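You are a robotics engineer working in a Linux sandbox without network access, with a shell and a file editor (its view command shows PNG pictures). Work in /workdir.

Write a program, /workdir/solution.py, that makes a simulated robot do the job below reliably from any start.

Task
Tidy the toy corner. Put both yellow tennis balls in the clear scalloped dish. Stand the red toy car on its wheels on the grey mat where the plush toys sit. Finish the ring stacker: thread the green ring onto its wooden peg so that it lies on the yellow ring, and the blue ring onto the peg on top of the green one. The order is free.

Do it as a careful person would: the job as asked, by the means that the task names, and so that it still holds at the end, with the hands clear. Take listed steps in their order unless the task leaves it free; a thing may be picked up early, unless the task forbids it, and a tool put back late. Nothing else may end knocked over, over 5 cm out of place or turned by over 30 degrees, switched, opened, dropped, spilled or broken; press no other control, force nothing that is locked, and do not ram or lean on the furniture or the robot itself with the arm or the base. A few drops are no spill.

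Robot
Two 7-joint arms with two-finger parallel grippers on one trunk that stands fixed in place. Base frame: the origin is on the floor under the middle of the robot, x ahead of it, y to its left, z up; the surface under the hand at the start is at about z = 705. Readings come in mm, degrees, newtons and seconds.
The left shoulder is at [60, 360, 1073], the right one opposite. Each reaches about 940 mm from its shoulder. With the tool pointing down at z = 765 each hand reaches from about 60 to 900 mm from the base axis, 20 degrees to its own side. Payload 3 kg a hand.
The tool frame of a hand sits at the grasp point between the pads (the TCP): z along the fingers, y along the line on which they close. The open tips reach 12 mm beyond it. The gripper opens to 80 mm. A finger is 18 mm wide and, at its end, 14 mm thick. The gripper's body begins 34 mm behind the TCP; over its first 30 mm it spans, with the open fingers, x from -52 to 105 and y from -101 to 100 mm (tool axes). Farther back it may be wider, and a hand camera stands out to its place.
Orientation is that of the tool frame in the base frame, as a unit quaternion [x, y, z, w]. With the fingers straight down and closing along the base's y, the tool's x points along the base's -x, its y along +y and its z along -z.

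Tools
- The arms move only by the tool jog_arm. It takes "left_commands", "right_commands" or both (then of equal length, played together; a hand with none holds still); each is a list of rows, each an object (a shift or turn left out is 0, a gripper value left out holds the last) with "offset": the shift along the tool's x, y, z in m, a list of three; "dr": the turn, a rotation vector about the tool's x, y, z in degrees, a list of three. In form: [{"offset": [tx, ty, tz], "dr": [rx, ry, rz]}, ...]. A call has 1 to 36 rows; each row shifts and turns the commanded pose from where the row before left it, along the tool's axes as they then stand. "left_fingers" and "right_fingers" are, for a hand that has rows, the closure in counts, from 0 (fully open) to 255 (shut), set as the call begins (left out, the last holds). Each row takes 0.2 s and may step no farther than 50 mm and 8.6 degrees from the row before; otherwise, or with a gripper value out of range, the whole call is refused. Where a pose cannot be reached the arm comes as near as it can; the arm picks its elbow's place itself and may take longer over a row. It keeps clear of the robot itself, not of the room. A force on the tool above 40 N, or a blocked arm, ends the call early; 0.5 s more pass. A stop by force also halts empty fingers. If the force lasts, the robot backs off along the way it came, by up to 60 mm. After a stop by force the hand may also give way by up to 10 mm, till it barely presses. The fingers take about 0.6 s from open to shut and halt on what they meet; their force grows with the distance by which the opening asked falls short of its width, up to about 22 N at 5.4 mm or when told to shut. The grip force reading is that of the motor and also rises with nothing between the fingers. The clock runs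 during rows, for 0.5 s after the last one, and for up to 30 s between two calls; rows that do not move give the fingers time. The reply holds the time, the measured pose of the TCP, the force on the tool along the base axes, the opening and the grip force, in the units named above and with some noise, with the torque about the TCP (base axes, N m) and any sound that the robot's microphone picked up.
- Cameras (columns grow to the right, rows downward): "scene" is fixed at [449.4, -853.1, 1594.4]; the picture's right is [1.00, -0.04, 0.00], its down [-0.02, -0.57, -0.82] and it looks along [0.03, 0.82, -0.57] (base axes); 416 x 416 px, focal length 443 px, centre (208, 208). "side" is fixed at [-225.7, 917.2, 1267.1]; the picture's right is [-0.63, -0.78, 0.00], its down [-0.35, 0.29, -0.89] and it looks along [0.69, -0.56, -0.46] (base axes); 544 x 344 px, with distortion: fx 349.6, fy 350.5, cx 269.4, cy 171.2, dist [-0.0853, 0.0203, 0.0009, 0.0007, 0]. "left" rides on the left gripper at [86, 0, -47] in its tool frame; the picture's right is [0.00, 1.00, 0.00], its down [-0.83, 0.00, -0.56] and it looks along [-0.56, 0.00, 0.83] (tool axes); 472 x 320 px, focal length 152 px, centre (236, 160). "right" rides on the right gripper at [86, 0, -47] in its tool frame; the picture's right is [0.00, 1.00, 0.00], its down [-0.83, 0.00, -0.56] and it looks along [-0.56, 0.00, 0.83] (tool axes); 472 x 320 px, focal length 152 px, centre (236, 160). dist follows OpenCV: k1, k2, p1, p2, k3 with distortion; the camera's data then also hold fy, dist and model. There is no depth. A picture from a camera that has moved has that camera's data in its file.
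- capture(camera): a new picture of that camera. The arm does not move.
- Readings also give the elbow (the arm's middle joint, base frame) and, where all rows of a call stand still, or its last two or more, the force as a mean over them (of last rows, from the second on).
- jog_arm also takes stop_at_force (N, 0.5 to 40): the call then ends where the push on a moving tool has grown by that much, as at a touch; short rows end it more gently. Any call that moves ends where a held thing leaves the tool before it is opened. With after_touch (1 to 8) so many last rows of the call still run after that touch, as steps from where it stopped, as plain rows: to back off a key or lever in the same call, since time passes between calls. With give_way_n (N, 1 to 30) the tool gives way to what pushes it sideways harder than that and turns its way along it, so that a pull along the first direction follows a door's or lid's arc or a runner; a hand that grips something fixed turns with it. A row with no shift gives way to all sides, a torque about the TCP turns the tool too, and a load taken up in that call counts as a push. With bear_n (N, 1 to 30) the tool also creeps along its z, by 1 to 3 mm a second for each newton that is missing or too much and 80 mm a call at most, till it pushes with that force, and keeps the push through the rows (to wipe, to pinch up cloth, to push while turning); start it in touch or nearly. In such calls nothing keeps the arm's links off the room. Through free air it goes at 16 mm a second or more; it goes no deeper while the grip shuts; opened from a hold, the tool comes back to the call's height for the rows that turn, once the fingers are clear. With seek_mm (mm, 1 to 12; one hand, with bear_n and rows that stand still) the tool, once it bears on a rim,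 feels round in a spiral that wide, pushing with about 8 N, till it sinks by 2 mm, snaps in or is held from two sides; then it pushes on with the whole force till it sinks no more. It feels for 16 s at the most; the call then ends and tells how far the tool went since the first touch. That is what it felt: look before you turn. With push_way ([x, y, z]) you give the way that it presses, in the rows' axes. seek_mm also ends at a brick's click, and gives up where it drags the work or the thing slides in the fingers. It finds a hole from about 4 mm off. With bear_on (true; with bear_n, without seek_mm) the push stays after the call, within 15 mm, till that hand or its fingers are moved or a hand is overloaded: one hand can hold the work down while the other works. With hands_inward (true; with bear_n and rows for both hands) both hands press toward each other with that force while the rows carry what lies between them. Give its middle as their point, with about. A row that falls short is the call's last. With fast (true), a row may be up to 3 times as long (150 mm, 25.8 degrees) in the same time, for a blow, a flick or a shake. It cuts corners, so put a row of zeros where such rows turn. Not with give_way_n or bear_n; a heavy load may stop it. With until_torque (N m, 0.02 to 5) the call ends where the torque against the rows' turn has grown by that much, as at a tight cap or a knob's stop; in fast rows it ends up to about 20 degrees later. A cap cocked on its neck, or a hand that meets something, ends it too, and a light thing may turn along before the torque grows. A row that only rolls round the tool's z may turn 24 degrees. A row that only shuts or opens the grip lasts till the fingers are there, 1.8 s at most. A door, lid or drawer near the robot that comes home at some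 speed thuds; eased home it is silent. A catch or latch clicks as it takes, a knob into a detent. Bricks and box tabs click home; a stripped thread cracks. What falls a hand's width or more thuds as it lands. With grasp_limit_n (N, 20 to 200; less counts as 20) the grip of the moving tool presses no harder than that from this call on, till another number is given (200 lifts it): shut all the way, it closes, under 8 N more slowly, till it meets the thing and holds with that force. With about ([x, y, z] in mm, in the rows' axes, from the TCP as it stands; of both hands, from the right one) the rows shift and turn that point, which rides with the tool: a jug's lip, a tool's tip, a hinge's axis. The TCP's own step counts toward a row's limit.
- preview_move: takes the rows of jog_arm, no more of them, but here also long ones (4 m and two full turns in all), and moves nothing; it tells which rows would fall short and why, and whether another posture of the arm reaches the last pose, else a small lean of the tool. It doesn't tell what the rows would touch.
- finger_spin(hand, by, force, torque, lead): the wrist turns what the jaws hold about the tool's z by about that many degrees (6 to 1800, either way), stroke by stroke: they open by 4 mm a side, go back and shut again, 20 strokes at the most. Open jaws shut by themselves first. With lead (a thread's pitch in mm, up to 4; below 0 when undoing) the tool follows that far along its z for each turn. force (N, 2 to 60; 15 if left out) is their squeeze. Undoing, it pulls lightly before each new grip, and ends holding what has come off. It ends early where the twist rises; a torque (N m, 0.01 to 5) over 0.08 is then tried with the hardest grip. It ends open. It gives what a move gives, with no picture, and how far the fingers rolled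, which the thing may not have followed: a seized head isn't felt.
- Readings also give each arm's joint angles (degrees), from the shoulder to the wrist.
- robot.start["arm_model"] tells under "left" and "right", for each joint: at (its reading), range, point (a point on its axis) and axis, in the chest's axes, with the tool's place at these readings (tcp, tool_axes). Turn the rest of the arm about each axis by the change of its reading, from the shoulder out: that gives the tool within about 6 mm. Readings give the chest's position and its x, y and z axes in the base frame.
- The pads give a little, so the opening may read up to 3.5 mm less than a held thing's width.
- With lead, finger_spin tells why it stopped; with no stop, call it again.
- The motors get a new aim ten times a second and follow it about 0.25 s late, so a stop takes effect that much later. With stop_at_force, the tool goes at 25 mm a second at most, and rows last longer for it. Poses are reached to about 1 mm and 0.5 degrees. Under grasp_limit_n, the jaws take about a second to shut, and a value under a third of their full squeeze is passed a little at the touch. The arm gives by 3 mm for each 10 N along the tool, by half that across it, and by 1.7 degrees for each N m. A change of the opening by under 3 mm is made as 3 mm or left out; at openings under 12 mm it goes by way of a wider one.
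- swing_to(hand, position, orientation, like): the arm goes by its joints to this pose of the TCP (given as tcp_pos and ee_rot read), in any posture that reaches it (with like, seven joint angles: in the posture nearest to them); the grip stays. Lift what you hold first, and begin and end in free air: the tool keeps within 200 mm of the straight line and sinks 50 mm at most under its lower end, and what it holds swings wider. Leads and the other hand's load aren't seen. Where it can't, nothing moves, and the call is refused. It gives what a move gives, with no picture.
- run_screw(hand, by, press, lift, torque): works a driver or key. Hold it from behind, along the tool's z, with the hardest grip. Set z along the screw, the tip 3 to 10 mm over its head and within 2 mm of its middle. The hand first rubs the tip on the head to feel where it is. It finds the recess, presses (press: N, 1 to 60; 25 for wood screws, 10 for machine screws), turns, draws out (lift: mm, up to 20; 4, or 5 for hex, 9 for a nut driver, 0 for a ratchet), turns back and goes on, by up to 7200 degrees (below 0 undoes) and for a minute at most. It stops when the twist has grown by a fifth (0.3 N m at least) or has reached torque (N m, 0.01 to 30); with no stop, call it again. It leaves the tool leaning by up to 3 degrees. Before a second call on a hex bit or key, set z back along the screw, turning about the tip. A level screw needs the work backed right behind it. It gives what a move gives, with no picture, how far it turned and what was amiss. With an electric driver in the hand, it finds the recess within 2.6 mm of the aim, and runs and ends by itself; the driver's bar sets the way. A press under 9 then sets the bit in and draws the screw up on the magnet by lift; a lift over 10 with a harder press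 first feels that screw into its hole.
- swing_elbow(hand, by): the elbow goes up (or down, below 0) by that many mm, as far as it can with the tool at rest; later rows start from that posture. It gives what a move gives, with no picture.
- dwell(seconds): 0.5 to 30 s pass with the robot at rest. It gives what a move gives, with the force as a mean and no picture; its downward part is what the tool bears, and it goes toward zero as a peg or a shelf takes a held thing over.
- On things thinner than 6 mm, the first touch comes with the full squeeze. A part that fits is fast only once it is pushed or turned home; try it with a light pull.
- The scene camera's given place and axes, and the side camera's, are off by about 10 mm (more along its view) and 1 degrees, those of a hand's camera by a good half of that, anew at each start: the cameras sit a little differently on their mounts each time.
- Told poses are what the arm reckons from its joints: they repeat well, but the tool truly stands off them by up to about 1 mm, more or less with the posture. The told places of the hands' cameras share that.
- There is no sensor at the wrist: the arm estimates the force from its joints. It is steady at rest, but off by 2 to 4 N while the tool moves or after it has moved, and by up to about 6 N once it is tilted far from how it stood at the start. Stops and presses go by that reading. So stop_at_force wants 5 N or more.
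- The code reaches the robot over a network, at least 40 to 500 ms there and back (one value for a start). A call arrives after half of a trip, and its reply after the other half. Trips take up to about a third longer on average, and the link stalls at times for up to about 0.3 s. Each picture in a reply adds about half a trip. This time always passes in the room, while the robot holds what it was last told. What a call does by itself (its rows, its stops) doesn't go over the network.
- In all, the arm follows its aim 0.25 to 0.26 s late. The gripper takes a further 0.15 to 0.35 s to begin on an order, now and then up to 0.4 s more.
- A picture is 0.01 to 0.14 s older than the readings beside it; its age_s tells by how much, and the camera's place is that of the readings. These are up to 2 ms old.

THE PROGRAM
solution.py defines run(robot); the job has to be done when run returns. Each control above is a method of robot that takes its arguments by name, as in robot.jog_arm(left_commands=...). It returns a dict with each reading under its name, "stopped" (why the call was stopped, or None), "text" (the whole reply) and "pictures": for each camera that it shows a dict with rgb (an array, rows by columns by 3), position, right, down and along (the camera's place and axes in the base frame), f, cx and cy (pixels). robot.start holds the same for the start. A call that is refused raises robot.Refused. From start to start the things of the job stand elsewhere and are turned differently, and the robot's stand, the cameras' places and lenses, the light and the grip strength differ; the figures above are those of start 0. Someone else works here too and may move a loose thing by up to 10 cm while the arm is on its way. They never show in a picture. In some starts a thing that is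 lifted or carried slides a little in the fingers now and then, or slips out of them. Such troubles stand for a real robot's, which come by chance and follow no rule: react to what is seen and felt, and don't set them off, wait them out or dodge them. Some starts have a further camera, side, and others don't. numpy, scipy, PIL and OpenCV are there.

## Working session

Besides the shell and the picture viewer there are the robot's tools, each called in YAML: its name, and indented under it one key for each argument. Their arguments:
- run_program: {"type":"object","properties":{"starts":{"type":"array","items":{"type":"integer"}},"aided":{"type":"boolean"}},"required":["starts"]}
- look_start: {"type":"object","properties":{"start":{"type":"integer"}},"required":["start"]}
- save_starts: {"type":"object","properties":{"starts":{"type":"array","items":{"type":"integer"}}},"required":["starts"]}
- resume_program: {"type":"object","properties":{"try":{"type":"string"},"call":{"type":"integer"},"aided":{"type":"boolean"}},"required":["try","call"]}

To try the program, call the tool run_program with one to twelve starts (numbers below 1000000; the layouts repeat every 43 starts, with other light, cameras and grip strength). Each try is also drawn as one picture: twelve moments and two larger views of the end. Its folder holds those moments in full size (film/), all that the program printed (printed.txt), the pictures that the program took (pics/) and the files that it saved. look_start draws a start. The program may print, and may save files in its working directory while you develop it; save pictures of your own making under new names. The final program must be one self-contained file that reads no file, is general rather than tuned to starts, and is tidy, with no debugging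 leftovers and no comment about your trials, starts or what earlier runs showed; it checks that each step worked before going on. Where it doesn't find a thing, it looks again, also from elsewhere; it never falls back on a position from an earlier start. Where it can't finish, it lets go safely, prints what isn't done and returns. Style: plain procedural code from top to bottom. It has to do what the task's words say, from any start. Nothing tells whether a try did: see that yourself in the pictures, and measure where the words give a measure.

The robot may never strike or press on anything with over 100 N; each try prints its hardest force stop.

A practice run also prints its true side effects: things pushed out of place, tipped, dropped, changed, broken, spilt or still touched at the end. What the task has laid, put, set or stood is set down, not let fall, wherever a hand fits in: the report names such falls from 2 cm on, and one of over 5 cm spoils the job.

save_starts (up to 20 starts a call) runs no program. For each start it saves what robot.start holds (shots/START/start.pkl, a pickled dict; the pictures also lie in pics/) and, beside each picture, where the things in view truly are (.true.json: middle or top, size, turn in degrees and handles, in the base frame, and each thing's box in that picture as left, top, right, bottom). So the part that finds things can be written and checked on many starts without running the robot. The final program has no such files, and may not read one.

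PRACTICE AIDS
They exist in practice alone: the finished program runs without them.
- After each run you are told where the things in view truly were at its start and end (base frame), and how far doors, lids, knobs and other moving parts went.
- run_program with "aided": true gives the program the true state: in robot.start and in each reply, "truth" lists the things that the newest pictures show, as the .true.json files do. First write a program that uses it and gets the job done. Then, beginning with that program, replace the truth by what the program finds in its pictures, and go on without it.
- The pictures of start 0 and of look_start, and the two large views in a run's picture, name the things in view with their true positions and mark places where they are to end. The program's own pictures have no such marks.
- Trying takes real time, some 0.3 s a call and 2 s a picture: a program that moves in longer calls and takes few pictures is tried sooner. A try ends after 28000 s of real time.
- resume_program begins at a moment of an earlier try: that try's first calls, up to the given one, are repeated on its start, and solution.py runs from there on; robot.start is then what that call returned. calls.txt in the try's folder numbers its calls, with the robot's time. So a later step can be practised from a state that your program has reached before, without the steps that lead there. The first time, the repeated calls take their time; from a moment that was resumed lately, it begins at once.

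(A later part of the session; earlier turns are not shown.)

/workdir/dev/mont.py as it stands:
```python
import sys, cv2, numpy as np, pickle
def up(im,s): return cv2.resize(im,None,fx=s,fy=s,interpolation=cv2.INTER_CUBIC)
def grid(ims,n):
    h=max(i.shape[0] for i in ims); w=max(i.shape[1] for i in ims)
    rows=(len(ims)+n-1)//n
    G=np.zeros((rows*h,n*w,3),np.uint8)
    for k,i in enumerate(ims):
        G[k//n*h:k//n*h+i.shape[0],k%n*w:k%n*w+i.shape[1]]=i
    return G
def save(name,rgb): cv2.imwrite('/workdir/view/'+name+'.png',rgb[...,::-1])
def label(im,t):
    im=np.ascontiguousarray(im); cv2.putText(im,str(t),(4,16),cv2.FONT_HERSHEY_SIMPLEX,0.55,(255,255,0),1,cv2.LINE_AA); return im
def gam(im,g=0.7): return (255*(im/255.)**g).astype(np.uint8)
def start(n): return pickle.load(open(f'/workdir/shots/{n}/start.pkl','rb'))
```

View /workdir/view/s0.png

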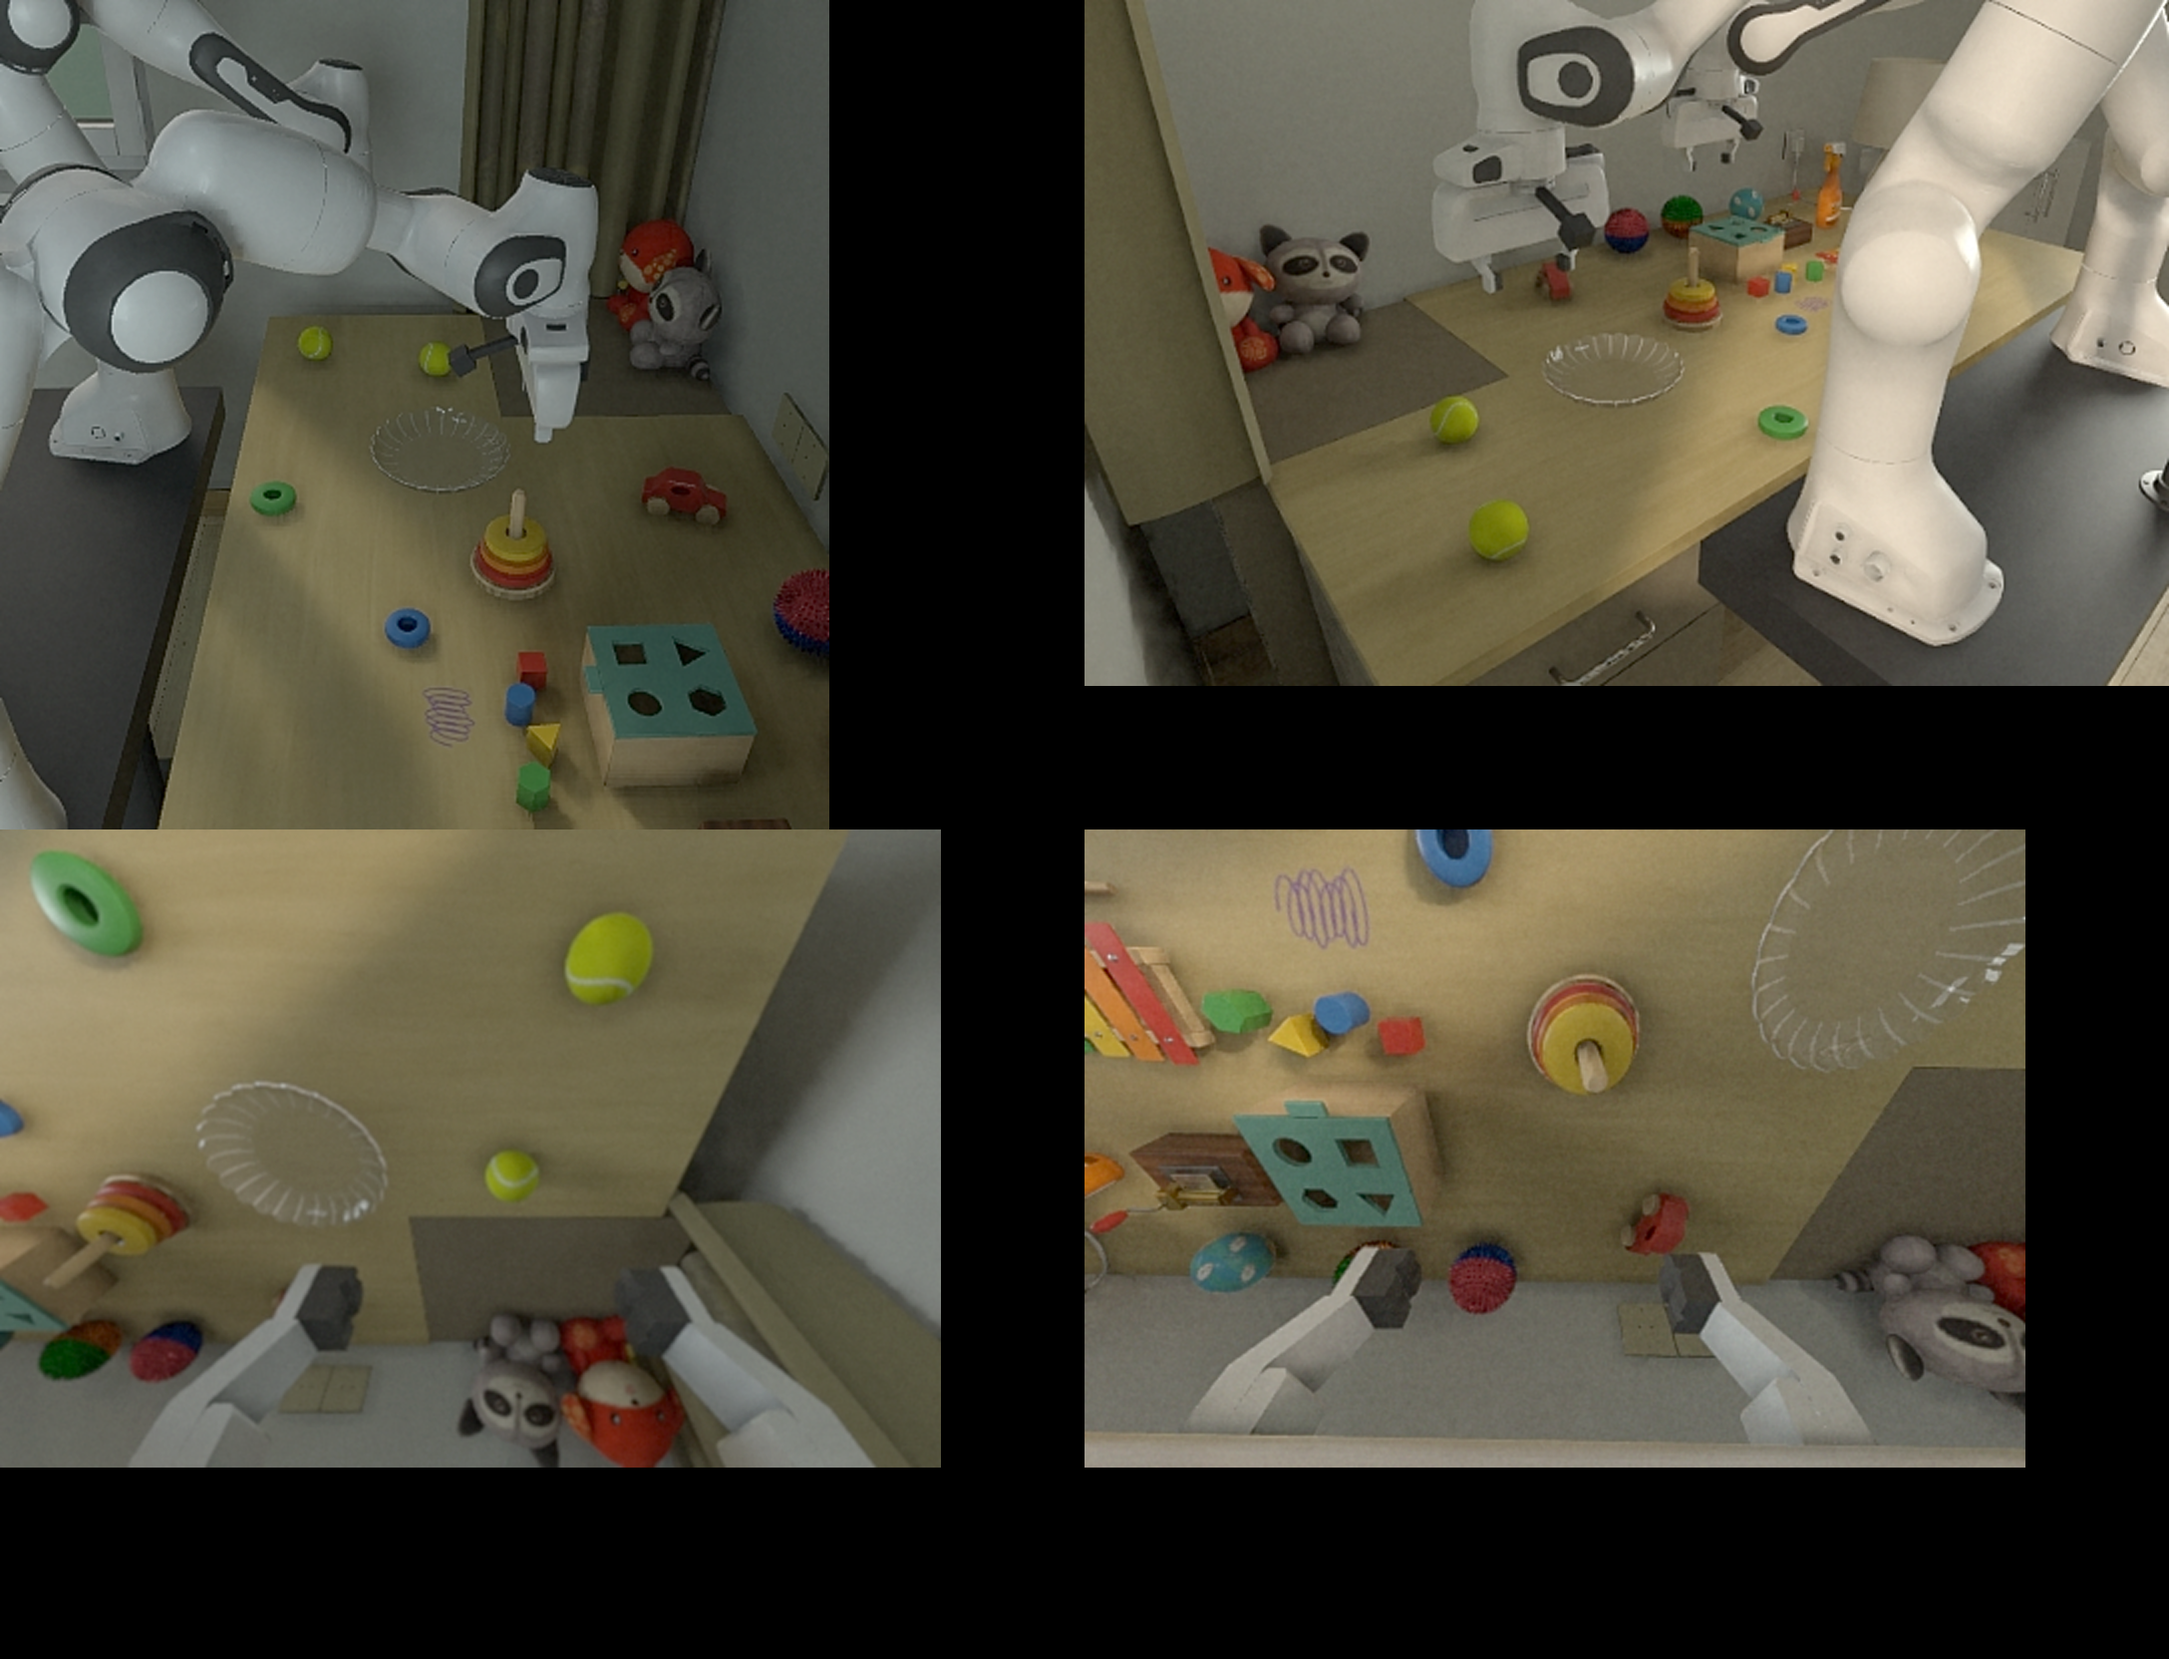

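View /workdir/view/scenes.png

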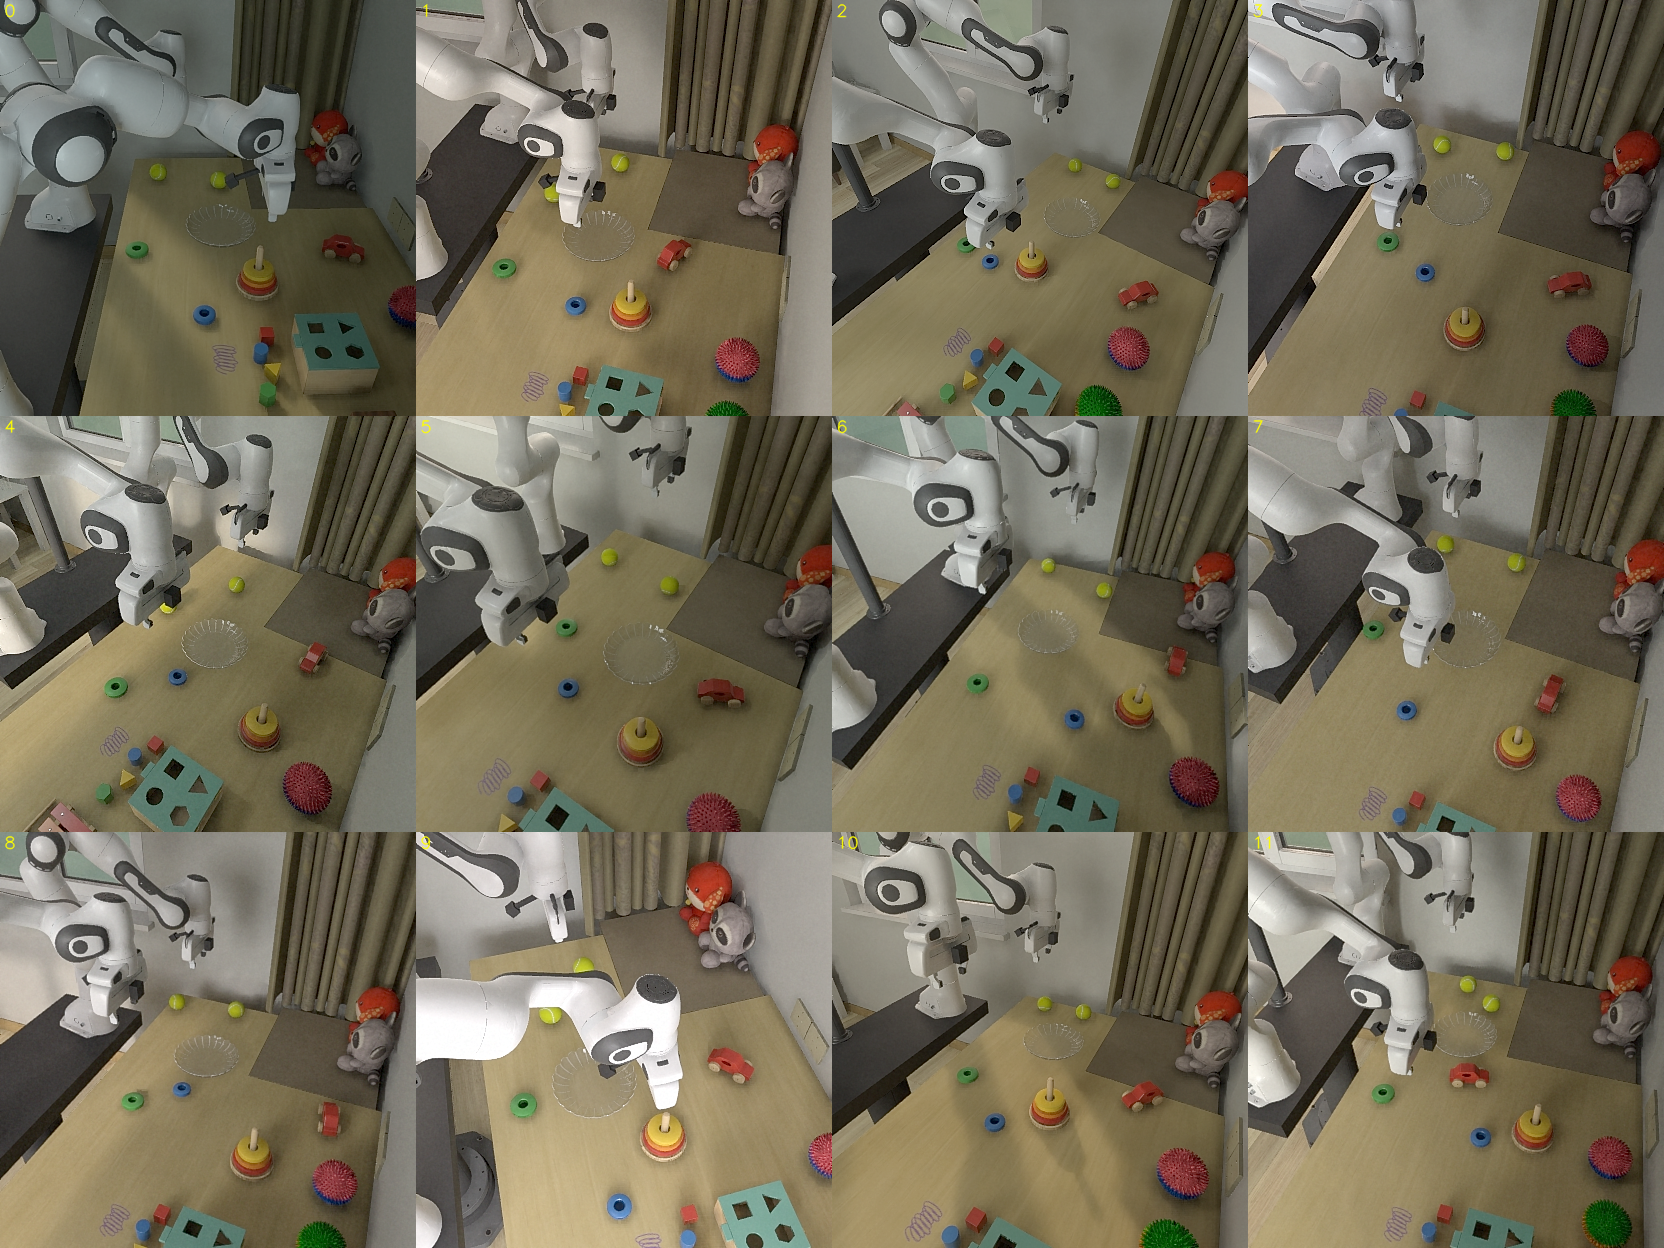

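```bash
cd /workdir/dev; cat >> mont.py <<'E'
import json,glob
def truth(n):
    T={}
    for f in sorted(glob.glob(f'/workdir/shots/{n}/pics/000_*.true.json')):
        for t in json.load(open(f))['things']:
            L=T.setdefault(t['name'],[])
            key=t.get('centre',t.get('top'))
            if not any(u.get('centre',u.get('top'))==key for u in L): L.append(t)
    return T
E
python3 -c "
from mont import *
for n in range(20):
    T=truth(n); s=start(n)
    def f(k):
        return ' '.join('(%d,%d)'%tuple(t.get('centre',t.get('top'))[:2]) for t in T.get(k,[]))
    print(n,'ball',f('tennis ball'),'dish',f('clear scalloped dish'),'car',f('toy car'),T['toy car'][0]['yaw'],T['toy car'][0]['tilt'],'mat',f('grey top'),T['grey top'][0]['yaw'],T['grey top'][0]['top'][2],'G',f('green stacking ring'),'B',f('blue stacking ring'),'peg',f('ring stacker'),'box',f('shape sorter box'))
for n in range(20):
    T=truth(n); s=start(n)
    print(n,s['left_tcp_pos'],s['left_ee_rot'],s['right_tcp_pos'],s['right_ee_rot'],s['chest position'],list(s['pictures']),[ (p['rgb'].shape[:2],p['f'],'dist' in p) for p in s['pictures'].values()], s['pictures']['scene']['position'])
print({k:set(tuple(truth(n)[k][0].get('size',[])) for n in range(20) if k in truth(n)) for k in truth(0)})
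print(set(k for n in range(20) for k in truth(n)))
"
```

```text
0 ball (554,588) (321,652) dish (544,312) car (912,179) -19.0 0 mat (865,659) -90.0 705.0 G (280,209) B (480,-61) peg (632,52) box (765,-215)
1 ball (491,268) (320,45) dish (525,-105) car (771,-117) 64.0 0 mat (865,208) -90.0 705.0 G (290,-300) B (543,-378) peg (698,-360) box 
2 ball (583,736) (380,745) dish (542,432) car (896,246) -128.0 0 mat (865,658) -90.0 705.0 G (293,89) B (416,80) peg (548,146) box (765,-215)
3 ball (582,672) (351,622) dish (500,407) car (920,219) -152.0 0 mat (865,559) -90.0 705.0 G (344,170) B (500,109) peg (675,-18) box 
4 ball (520,314) (367,57) dish (615,0) car (921,127) -94.0 0 mat (915,409) -90.0 705.0 G (456,-315) B (590,-178) peg (888,-196) box (815,-465)
5 ball (591,396) (321,418) dish (648,98) car (902,95) 23.0 0 mat (865,458) -90.0 705.0 G (385,65) B (530,-109) peg (781,-135) box 
6 ball (625,467) (338,554) dish (487,159) car (941,192) 87.0 0 mat (865,459) -90.0 705.0 G (354,-137) B (682,-142) peg (838,-49) box 
7 ball (642,303) (362,293) dish (598,-79) car (906,-163) 87.0 0 mat (915,208) -90.0 705.0 G (300,-155) B (537,-374) peg (865,-359) box 
8 ball (504,658) (260,619) dish (500,354) car (951,227) 100.0 0 mat (865,558) -90.0 705.0 G (366,72) B (486,180) peg (782,-1) box 
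9 ball (611,319) (478,170) dish (550,-87) car (925,-134) -46.0 0 mat (915,308) -90.0 705.0 G (353,-101) B (530,-427) peg (682,-289) box 
10 ball (581,607) (402,593) dish (550,367) car (916,232) -131.0 0 mat (915,509) -90.0 705.0 G (372,76) B (565,-49) peg (686,56) box 
11 ball (604,210) (489,298) dish (550,29) car (619,-150) 14.0 0 mat (915,208) -90.0 705.0 G (380,-284) B (708,-350) peg (847,-296) box 
12 ball (606,323) (468,352) dish (600,118) car (804,-6) 129.0 0 mat (965,258) -90.0 705.0 G (366,-100) B (753,-144) peg (760,-318) box 
13 ball (585,387) (332,361) dish (635,150) car (874,-75) -153.0 0 mat (865,459) -90.0 705.0 G (339,-347) B (523,-153) peg (650,-230) box 
14 ball (489,321) (393,-57) dish (641,-109) car (790,-398) 67.0 0 mat (865,208) -90.0 705.0 G (377,-361) B (518,-348) peg (647,-401) box 
15 ball (522,276) (426,166) dish (624,-103) car (896,-395) -59.0 0 mat (915,208) -90.0 705.0 G (330,-290) B (530,-494) peg (657,-395) box 
16 ball (676,303) (335,183) dish (697,-23) car (894,-140) -67.0 0 mat (915,208) -90.0 705.0 G (401,-181) B (645,-207) peg (698,-357) box 
17 ball (518,361) (329,380) dish (550,186) car (879,49) -118.0 0 mat (915,308) -90.0 705.0 G (416,-188) B (657,-274) peg (566,-139) box 
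18 ball (510,-7) (245,45) dish (500,-198) car (877,-349) 85.0 0 mat (865,209) -90.0 705.0 G (338,-368) B (520,-402) peg (650,-478) box 
19 ball (630,404) (291,535) dish (680,137) car (931,183) 62.0 0 mat (865,459) -90.0 705.0 G (334,-69) B (522,-65) peg (678,-153) box 
0 [394.2, 543.7, 997.8] [0.0, 1.0, 0.0, 0.0] [636.0, 18.8, 1003.5] [0.0, 1.0, 0.0, 0.0] [0.1, 0.2, 1073.1] ['scene', 'right', 'left', 'side'] [((416, 416), 442.6, False), ((320, 472), 152.2, False), ((320, 472), 152.2, False), ((344, 544), 349.6, True)] [ 449.4 -853.1 1594.4]
1 [480.0, 69.8, 1043.9] [0.001, 1.0, 0.001, -0.001] [573.0, -345.4, 1057.6] [0.001, 1.0, -0.001, -0.002] [-0.1, -0.0, 1073.3] ['scene', 'right', 'left', 'side'] [((416, 416), 571.5, False), ((320, 472), 152.2, False), ((320, 472), 152.2, False), ((344, 544), 363.4, True)] [  940.2 -1323.2  1986.1]
2 [367.6, 534.5, 1076.4] [0.0, 1.0, 0.0, 0.0] [541.3, 19.9, 994.8] [0.001, 1.0, 0.0, 0.001] [0.1, 0.0, 1072.8] ['scene', 'right', 'left', 'side'] [((416, 416), 310.8, False), ((320, 472), 152.2, False), ((320, 472), 152.2, False), ((344, 544), 374.1, True)] [ 925.9 -382.4 1584.4]
3 [308.0, 466.6, 1097.3] [0.001, 1.0, 0.0, -0.001] [476.6, 90.1, 1057.7] [0.0, 1.0, 0.0, 0.001] [0.0, 0.1, 1072.9] ['scene', 'right', 'left', 'side'] [((416, 416), 449.5, False), ((320, 472), 152.2, False), ((320, 472), 152.2, False), ((344, 544), 361.8, True)] [ 831.4 -496.3 1922. ]
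4 [594.6, 227.1, 1020.4] [0.0, 1.0, 0.0, 0.0] [599.8, -221.9, 1034.5] [0.0, 1.0, 0.0, 0.0] [-0.1, -0.0, 1072.9] ['scene', 'right', 'left', 'side'] [((416, 416), 318.8, False), ((320, 472), 152.2, False), ((320, 472), 152.2, False), ((344, 544), 416.5, True)] [1008.  -641.7 1555.8]
5 [531.1, 405.3, 1085.9] [0.0, 1.0, 0.0, 0.0] [522.8, -136.4, 1019.8] [0.0, 1.0, 0.0, 0.001] [-0.1, -0.1, 1072.8] ['scene', 'right', 'left', 'side'] [((416, 416), 332.9, False), ((320, 472), 152.2, False), ((320, 472), 152.2, False), ((344, 544), 347.7, True)] [ 916.4 -417.  1528.2]
6 [486.8, 444.4, 1057.1] [0.0, 1.0, 0.0, 0.0] [406.3, -53.2, 1090.4] [0.0, 1.0, 0.0, -0.001] [-0.0, 0.0, 1073.1] ['scene', 'right', 'left', 'side'] [((416, 416), 308.9, False), ((320, 472), 152.2, False), ((320, 472), 152.2, False), ((344, 544), 375.9, True)] [ 768.6 -608.5 1556. ]
7 [488.7, 156.2, 1059.8] [0.0, 1.0, 0.0, 0.0] [607.0, -304.4, 1002.7] [0.0, 1.0, 0.0, -0.001] [-0.0, 0.1, 1072.9] ['scene', 'right', 'left', 'side'] [((416, 416), 442.3, False), ((320, 472), 152.2, False), ((320, 472), 152.2, False), ((344, 544), 311.6, True)] [ 905.4 -846.2 1893. ]
8 [387.5, 549.0, 990.7] [0.0, 1.0, 0.0, 0.0] [408.9, 34.7, 1096.9] [0.0, 1.0, 0.0, 0.0] [-0.1, -0.0, 1073.0] ['scene', 'right', 'left', 'side'] [((416, 416), 434.2, False), ((320, 472), 152.2, False), ((320, 472), 152.2, False), ((344, 544), 427.7, True)] [ 945.6 -746.8 1696.1]
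9 [531.1, 187.9, 1053.8] [0.0, 1.0, 0.0, 0.0] [643.9, -270.2, 1002.7] [0.0, 1.0, 0.0, 0.0] [-0.0, -0.2, 1072.9] ['scene', 'right', 'left', 'side'] [((416, 416), 519.6, False), ((320, 472), 152.2, False), ((320, 472), 152.2, False), ((344, 544), 342.0, True)] [ 445.  -795.1 1930.8]
10 [449.7, 471.5, 1014.9] [0.0, 1.0, 0.0, 0.0] [408.3, 39.5, 1092.9] [-0.001, 1.0, 0.0, 0.0] [-0.0, -0.1, 1072.9] ['scene', 'right', 'left', 'side'] [((416, 416), 313.6, False), ((320, 472), 152.2, False), ((320, 472), 152.2, False), ((344, 544), 427.7, True)] [ 949.6 -519.6 1429.4]
11 [473.7, 203.3, 1057.1] [0.001, 1.0, 0.0, 0.0] [530.8, -341.7, 988.2] [0.0, 1.0, 0.0, 0.0] [-0.0, -0.0, 1073.0] ['scene', 'right', 'left', 'side'] [((416, 416), 425.5, False), ((320, 472), 152.2, False), ((320, 472), 152.2, False), ((344, 544), 358.7, True)] [  848.1 -1005.7  1748.2]
12 [469.6, 276.2, 1026.6] [0.0, 1.0, 0.0, 0.0] [641.5, -224.3, 1031.4] [0.001, 1.0, 0.0, 0.0] [0.0, 0.1, 1072.9] ['scene', 'right', 'left', 'side'] [((416, 416), 325.7, False), ((320, 472), 152.2, False), ((320, 472), 152.2, False), ((344, 544), 427.7, True)] [ 987.3 -653.2 1493.5]
13 [450.3, 277.0, 1078.3] [-0.001, 1.0, 0.0, -0.001] [529.1, -114.1, 1037.0] [0.001, 1.0, 0.0, 0.0] [0.1, -0.0, 1072.8] ['scene', 'right', 'left', 'side'] [((416, 416), 429.2, False), ((320, 472), 152.2, False), ((320, 472), 152.2, False), ((344, 544), 408.2, True)] [ 702.3 -616.5 1741.2]
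14 [683.4, 149.3, 1000.1] [0.001, 1.0, 0.0, 0.0] [408.0, -319.9, 994.6] [-0.001, 1.0, 0.0, 0.0] [0.0, -0.1, 1073.1] ['scene', 'right', 'left', 'side'] [((416, 416), 325.4, False), ((320, 472), 152.2, False), ((320, 472), 152.2, False), ((344, 544), 427.7, True)] [ 616.5 -791.8 1508.9]
15 [649.9, 154.5, 1072.9] [0.001, 1.0, 0.001, 0.0] [449.6, -312.8, 1039.7] [0.0, 1.0, 0.001, 0.0] [0.1, -0.0, 1073.0] ['scene', 'right', 'left', 'side'] [((416, 416), 311.0, False), ((320, 472), 152.2, False), ((320, 472), 152.2, False), ((344, 544), 324.5, True)] [ 736.6 -874.5 1430.1]
16 [589.7, 213.9, 989.6] [0.001, 1.0, 0.0, 0.0] [547.8, -208.5, 1052.5] [0.0, 1.0, 0.0, 0.0] [0.1, -0.0, 1073.1] ['scene', 'right', 'left', 'side'] [((416, 416), 319.1, False), ((320, 472), 152.2, False), ((320, 472), 152.2, False), ((344, 544), 427.7, True)] [ 534.3 -831.8 1342.6]
17 [552.6, 297.7, 1060.6] [0.0, 1.0, 0.0, 0.0] [668.4, -170.1, 1045.5] [0.0, 1.0, 0.0, 0.0] [0.0, 0.1, 1073.0] ['scene', 'right', 'left', 'side'] [((416, 416), 317.6, False), ((320, 472), 152.2, False), ((320, 472), 152.2, False), ((344, 544), 427.7, True)] [ 694.7 -650.6 1560.1]
18 [406.1, 57.9, 1095.4] [0.0, 1.0, 0.0, 0.0] [380.1, -418.5, 1030.2] [-0.001, 1.0, -0.001, 0.0] [0.0, 0.1, 1072.9] ['scene', 'right', 'left', 'side'] [((416, 416), 363.7, False), ((320, 472), 152.2, False), ((320, 472), 152.2, False), ((344, 544), 369.4, True)] [ 940.6  382.4 1682.9]
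19 [441.8, 319.4, 1035.5] [0.0, 1.0, 0.0, 0.0] [513.6, -87.1, 1042.3] [0.001, 1.0, 0.0, -0.001] [0.1, -0.2, 1072.8] ['scene', 'right', 'left', 'side'] [((416, 416), 427.7, False), ((320, 472), 152.2, False), ((320, 472), 152.2, False), ((344, 544), 427.7, True)] [-102.  675. 1524.]
{'tennis ball': {(66.0, 66.0, 66.0)}, 'clear scalloped dish': {(226.0, 226.0, 30.0)}, 'toy car': {(125.0, 62.0, 62.0)}, 'grey top': {(420.0, 390.0)}, 'green stacking ring': {(72.0, 72.0, 18.0)}, 'ring stacker': {(120.0, 120.0, 143.0)}, 'blue stacking ring': {(60.0, 60.0, 18.0)}, 'yellow stacking ring': {(84.0, 84.0, 18.0)}, 'orange stacking ring': {(96.0, 96.0, 18.0)}, 'red stacking ring': {(108.0, 108.0, 18.0)}, 'red cube block': {(32.0, 32.0, 32.0)}, 'shape sorter lid': {()}, 'blue cylinder block': {(34.0, 34.0, 38.0)}, 'shape sorter box': {(150.0, 150.0, 85.0)}, 'yellow triangle block': {(39.0, 34.0, 38.0)}}
{'tennis ball', 'red plush dog', 'grey plush raccoon', 'yellow stacking ring', 'red cube block', 'yellow triangle block', 'rear wheels of the red toy car', 'toy car', 'front wheels of the red toy car', 'grey top', 'green stacking ring', 'red stacking ring', 'shape sorter box', 'shape sorter lid', 'blue stacking ring', 'blue cylinder block', 'ring stacker', 'clear scalloped dish', 'left birch drawer', 'orange stacking ring'}
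```

```bash
cd /workdir/dev; python3 -c "
from mont import *
for n in range(20):
    T=truth(n)
    for k in ['red plush dog','grey plush raccoon','rear wheels of the red toy car','front wheels of the red toy car']:
        if k in T: print(n,T[k],T['grey top'][0]['top'],T['toy car'][0]['centre'])
save('m1',grid([label(gam(start(n)['pictures']['scene']['rgb']),n) for n in range(12,20)],4))
save('m2',grid([label(gam(start(n)['pictures']['side']['rgb']),n) for n in range(1,13)],3))
"
```

```text
1 [{'name': 'rear wheels of the red toy car', 'centre': [755.0, -150.0, 721.0], 'moves': 'turns', 'axis': [-0.9, 0.44, 0.0], 'pivot': [755.0, -150.0, 721.0], 'now': 0.0, 'shut_open': [0.0, 360.0], 'box': [167, 177, 178, 186]}] [865.0, 208.0, 705.0] [771.0, -117.0, 736.0]
7 [{'name': 'rear wheels of the red toy car', 'centre': [904.0, -199.0, 721.0], 'moves': 'turns', 'axis': [-1.0, 0.06, 0.0], 'pivot': [904.0, -199.0, 721.0], 'now': 0.0, 'shut_open': [0.0, 360.0], 'box': [140, 202, 151, 211]}] [915.0, 208.0, 705.0] [906.0, -163.0, 736.0]
7 [{'name': 'front wheels of the red toy car', 'centre': [908.0, -127.0, 721.0], 'moves': 'turns', 'axis': [-1.0, 0.06, 0.0], 'pivot': [908.0, -127.0, 721.0], 'now': 0.0, 'shut_open': [0.0, 360.0], 'box': [160, 203, 169, 211]}] [915.0, 208.0, 705.0] [906.0, -163.0, 736.0]
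9 [{'name': 'rear wheels of the red toy car', 'centre': [900.0, -108.0, 721.0], 'moves': 'turns', 'axis': [0.72, 0.69, 0.0], 'pivot': [900.0, -108.0, 721.0], 'now': -0.0, 'shut_open': [0.0, 360.0], 'box': [148, 195, 168, 207]}] [915.0, 308.0, 705.0] [925.0, -134.0, 736.0]
9 [{'name': 'front wheels of the red toy car', 'centre': [950.0, -160.0, 721.0], 'moves': 'turns', 'axis': [0.72, 0.69, 0.0], 'pivot': [950.0, -160.0, 721.0], 'now': -0.0, 'shut_open': [0.0, 360.0]}] [915.0, 308.0, 705.0] [925.0, -134.0, 736.0]
11 [{'name': 'rear wheels of the red toy car', 'centre': [584.0, -159.0, 721.0], 'moves': 'turns', 'axis': [-0.25, 0.97, 0.0], 'pivot': [584.0, -159.0, 721.0], 'now': 0.0, 'shut_open': [0.0, 360.0], 'box': [109, 133, 123, 145]}] [915.0, 208.0, 705.0] [619.0, -150.0, 736.0]
11 [{'name': 'front wheels of the red toy car', 'centre': [654.0, -141.0, 721.0], 'moves': 'turns', 'axis': [-0.25, 0.97, 0.0], 'pivot': [654.0, -141.0, 721.0], 'now': 0.0, 'shut_open': [0.0, 360.0], 'box': [113, 154, 137, 168]}] [915.0, 208.0, 705.0] [619.0, -150.0, 736.0]
12 [{'name': 'rear wheels of the red toy car', 'centre': [827.0, -34.0, 721.0], 'moves': 'turns', 'axis': [-0.78, -0.63, 0.0], 'pivot': [827.0, -34.0, 721.0], 'now': -0.0, 'shut_open': [0.0, 360.0], 'box': [138, 201, 147, 211]}] [965.0, 258.0, 705.0] [804.0, -6.0, 736.0]
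12 [{'name': 'front wheels of the red toy car', 'centre': [781.0, 22.0, 721.0], 'moves': 'turns', 'axis': [-0.78, -0.63, 0.0], 'pivot': [781.0, 22.0, 721.0], 'now': -0.0, 'shut_open': [0.0, 360.0], 'box': [150, 192, 172, 210]}] [965.0, 258.0, 705.0] [804.0, -6.0, 736.0]
13 [{'name': 'front wheels of the red toy car', 'centre': [842.0, -92.0, 721.0], 'moves': 'turns', 'axis': [0.46, -0.89, 0.0], 'pivot': [842.0, -92.0, 721.0], 'now': 0.0, 'shut_open': [0.0, 360.0], 'box': [130, 199, 149, 212]}] [865.0, 459.0, 705.0] [874.0, -75.0, 736.0]
14 [{'name': 'red plush dog', 'centre': [1017.0, 356.0, 808.0], 'corners': [[1090.0, 384.0, 842.0], [1007.0, 470.0, 831.0], [948.0, 310.0, 725.0], [996.0, 248.0, 843.0]], 'top_z': 918.0, 'box': [272, 188, 355, 279]}] [865.0, 208.0, 705.0] [790.0, -398.0, 736.0]
14 [{'name': 'grey plush raccoon', 'centre': [1019.0, 176.0, 795.0], 'corners': [[1081.0, 214.0, 833.0], [962.0, 258.0, 736.0], [937.0, 139.0, 734.0], [1043.0, 63.0, 872.0]], 'top_z': 912.0, 'box': [202, 187, 275, 282]}] [865.0, 208.0, 705.0] [790.0, -398.0, 736.0]
17 [{'name': 'front wheels of the red toy car', 'centre': [862.0, 17.0, 721.0], 'moves': 'turns', 'axis': [0.88, -0.47, 0.0], 'pivot': [862.0, 17.0, 721.0], 'now': -0.0, 'shut_open': [0.0, 360.0], 'box': [149, 180, 163, 198]}] [915.0, 308.0, 705.0] [879.0, 49.0, 736.0]
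```

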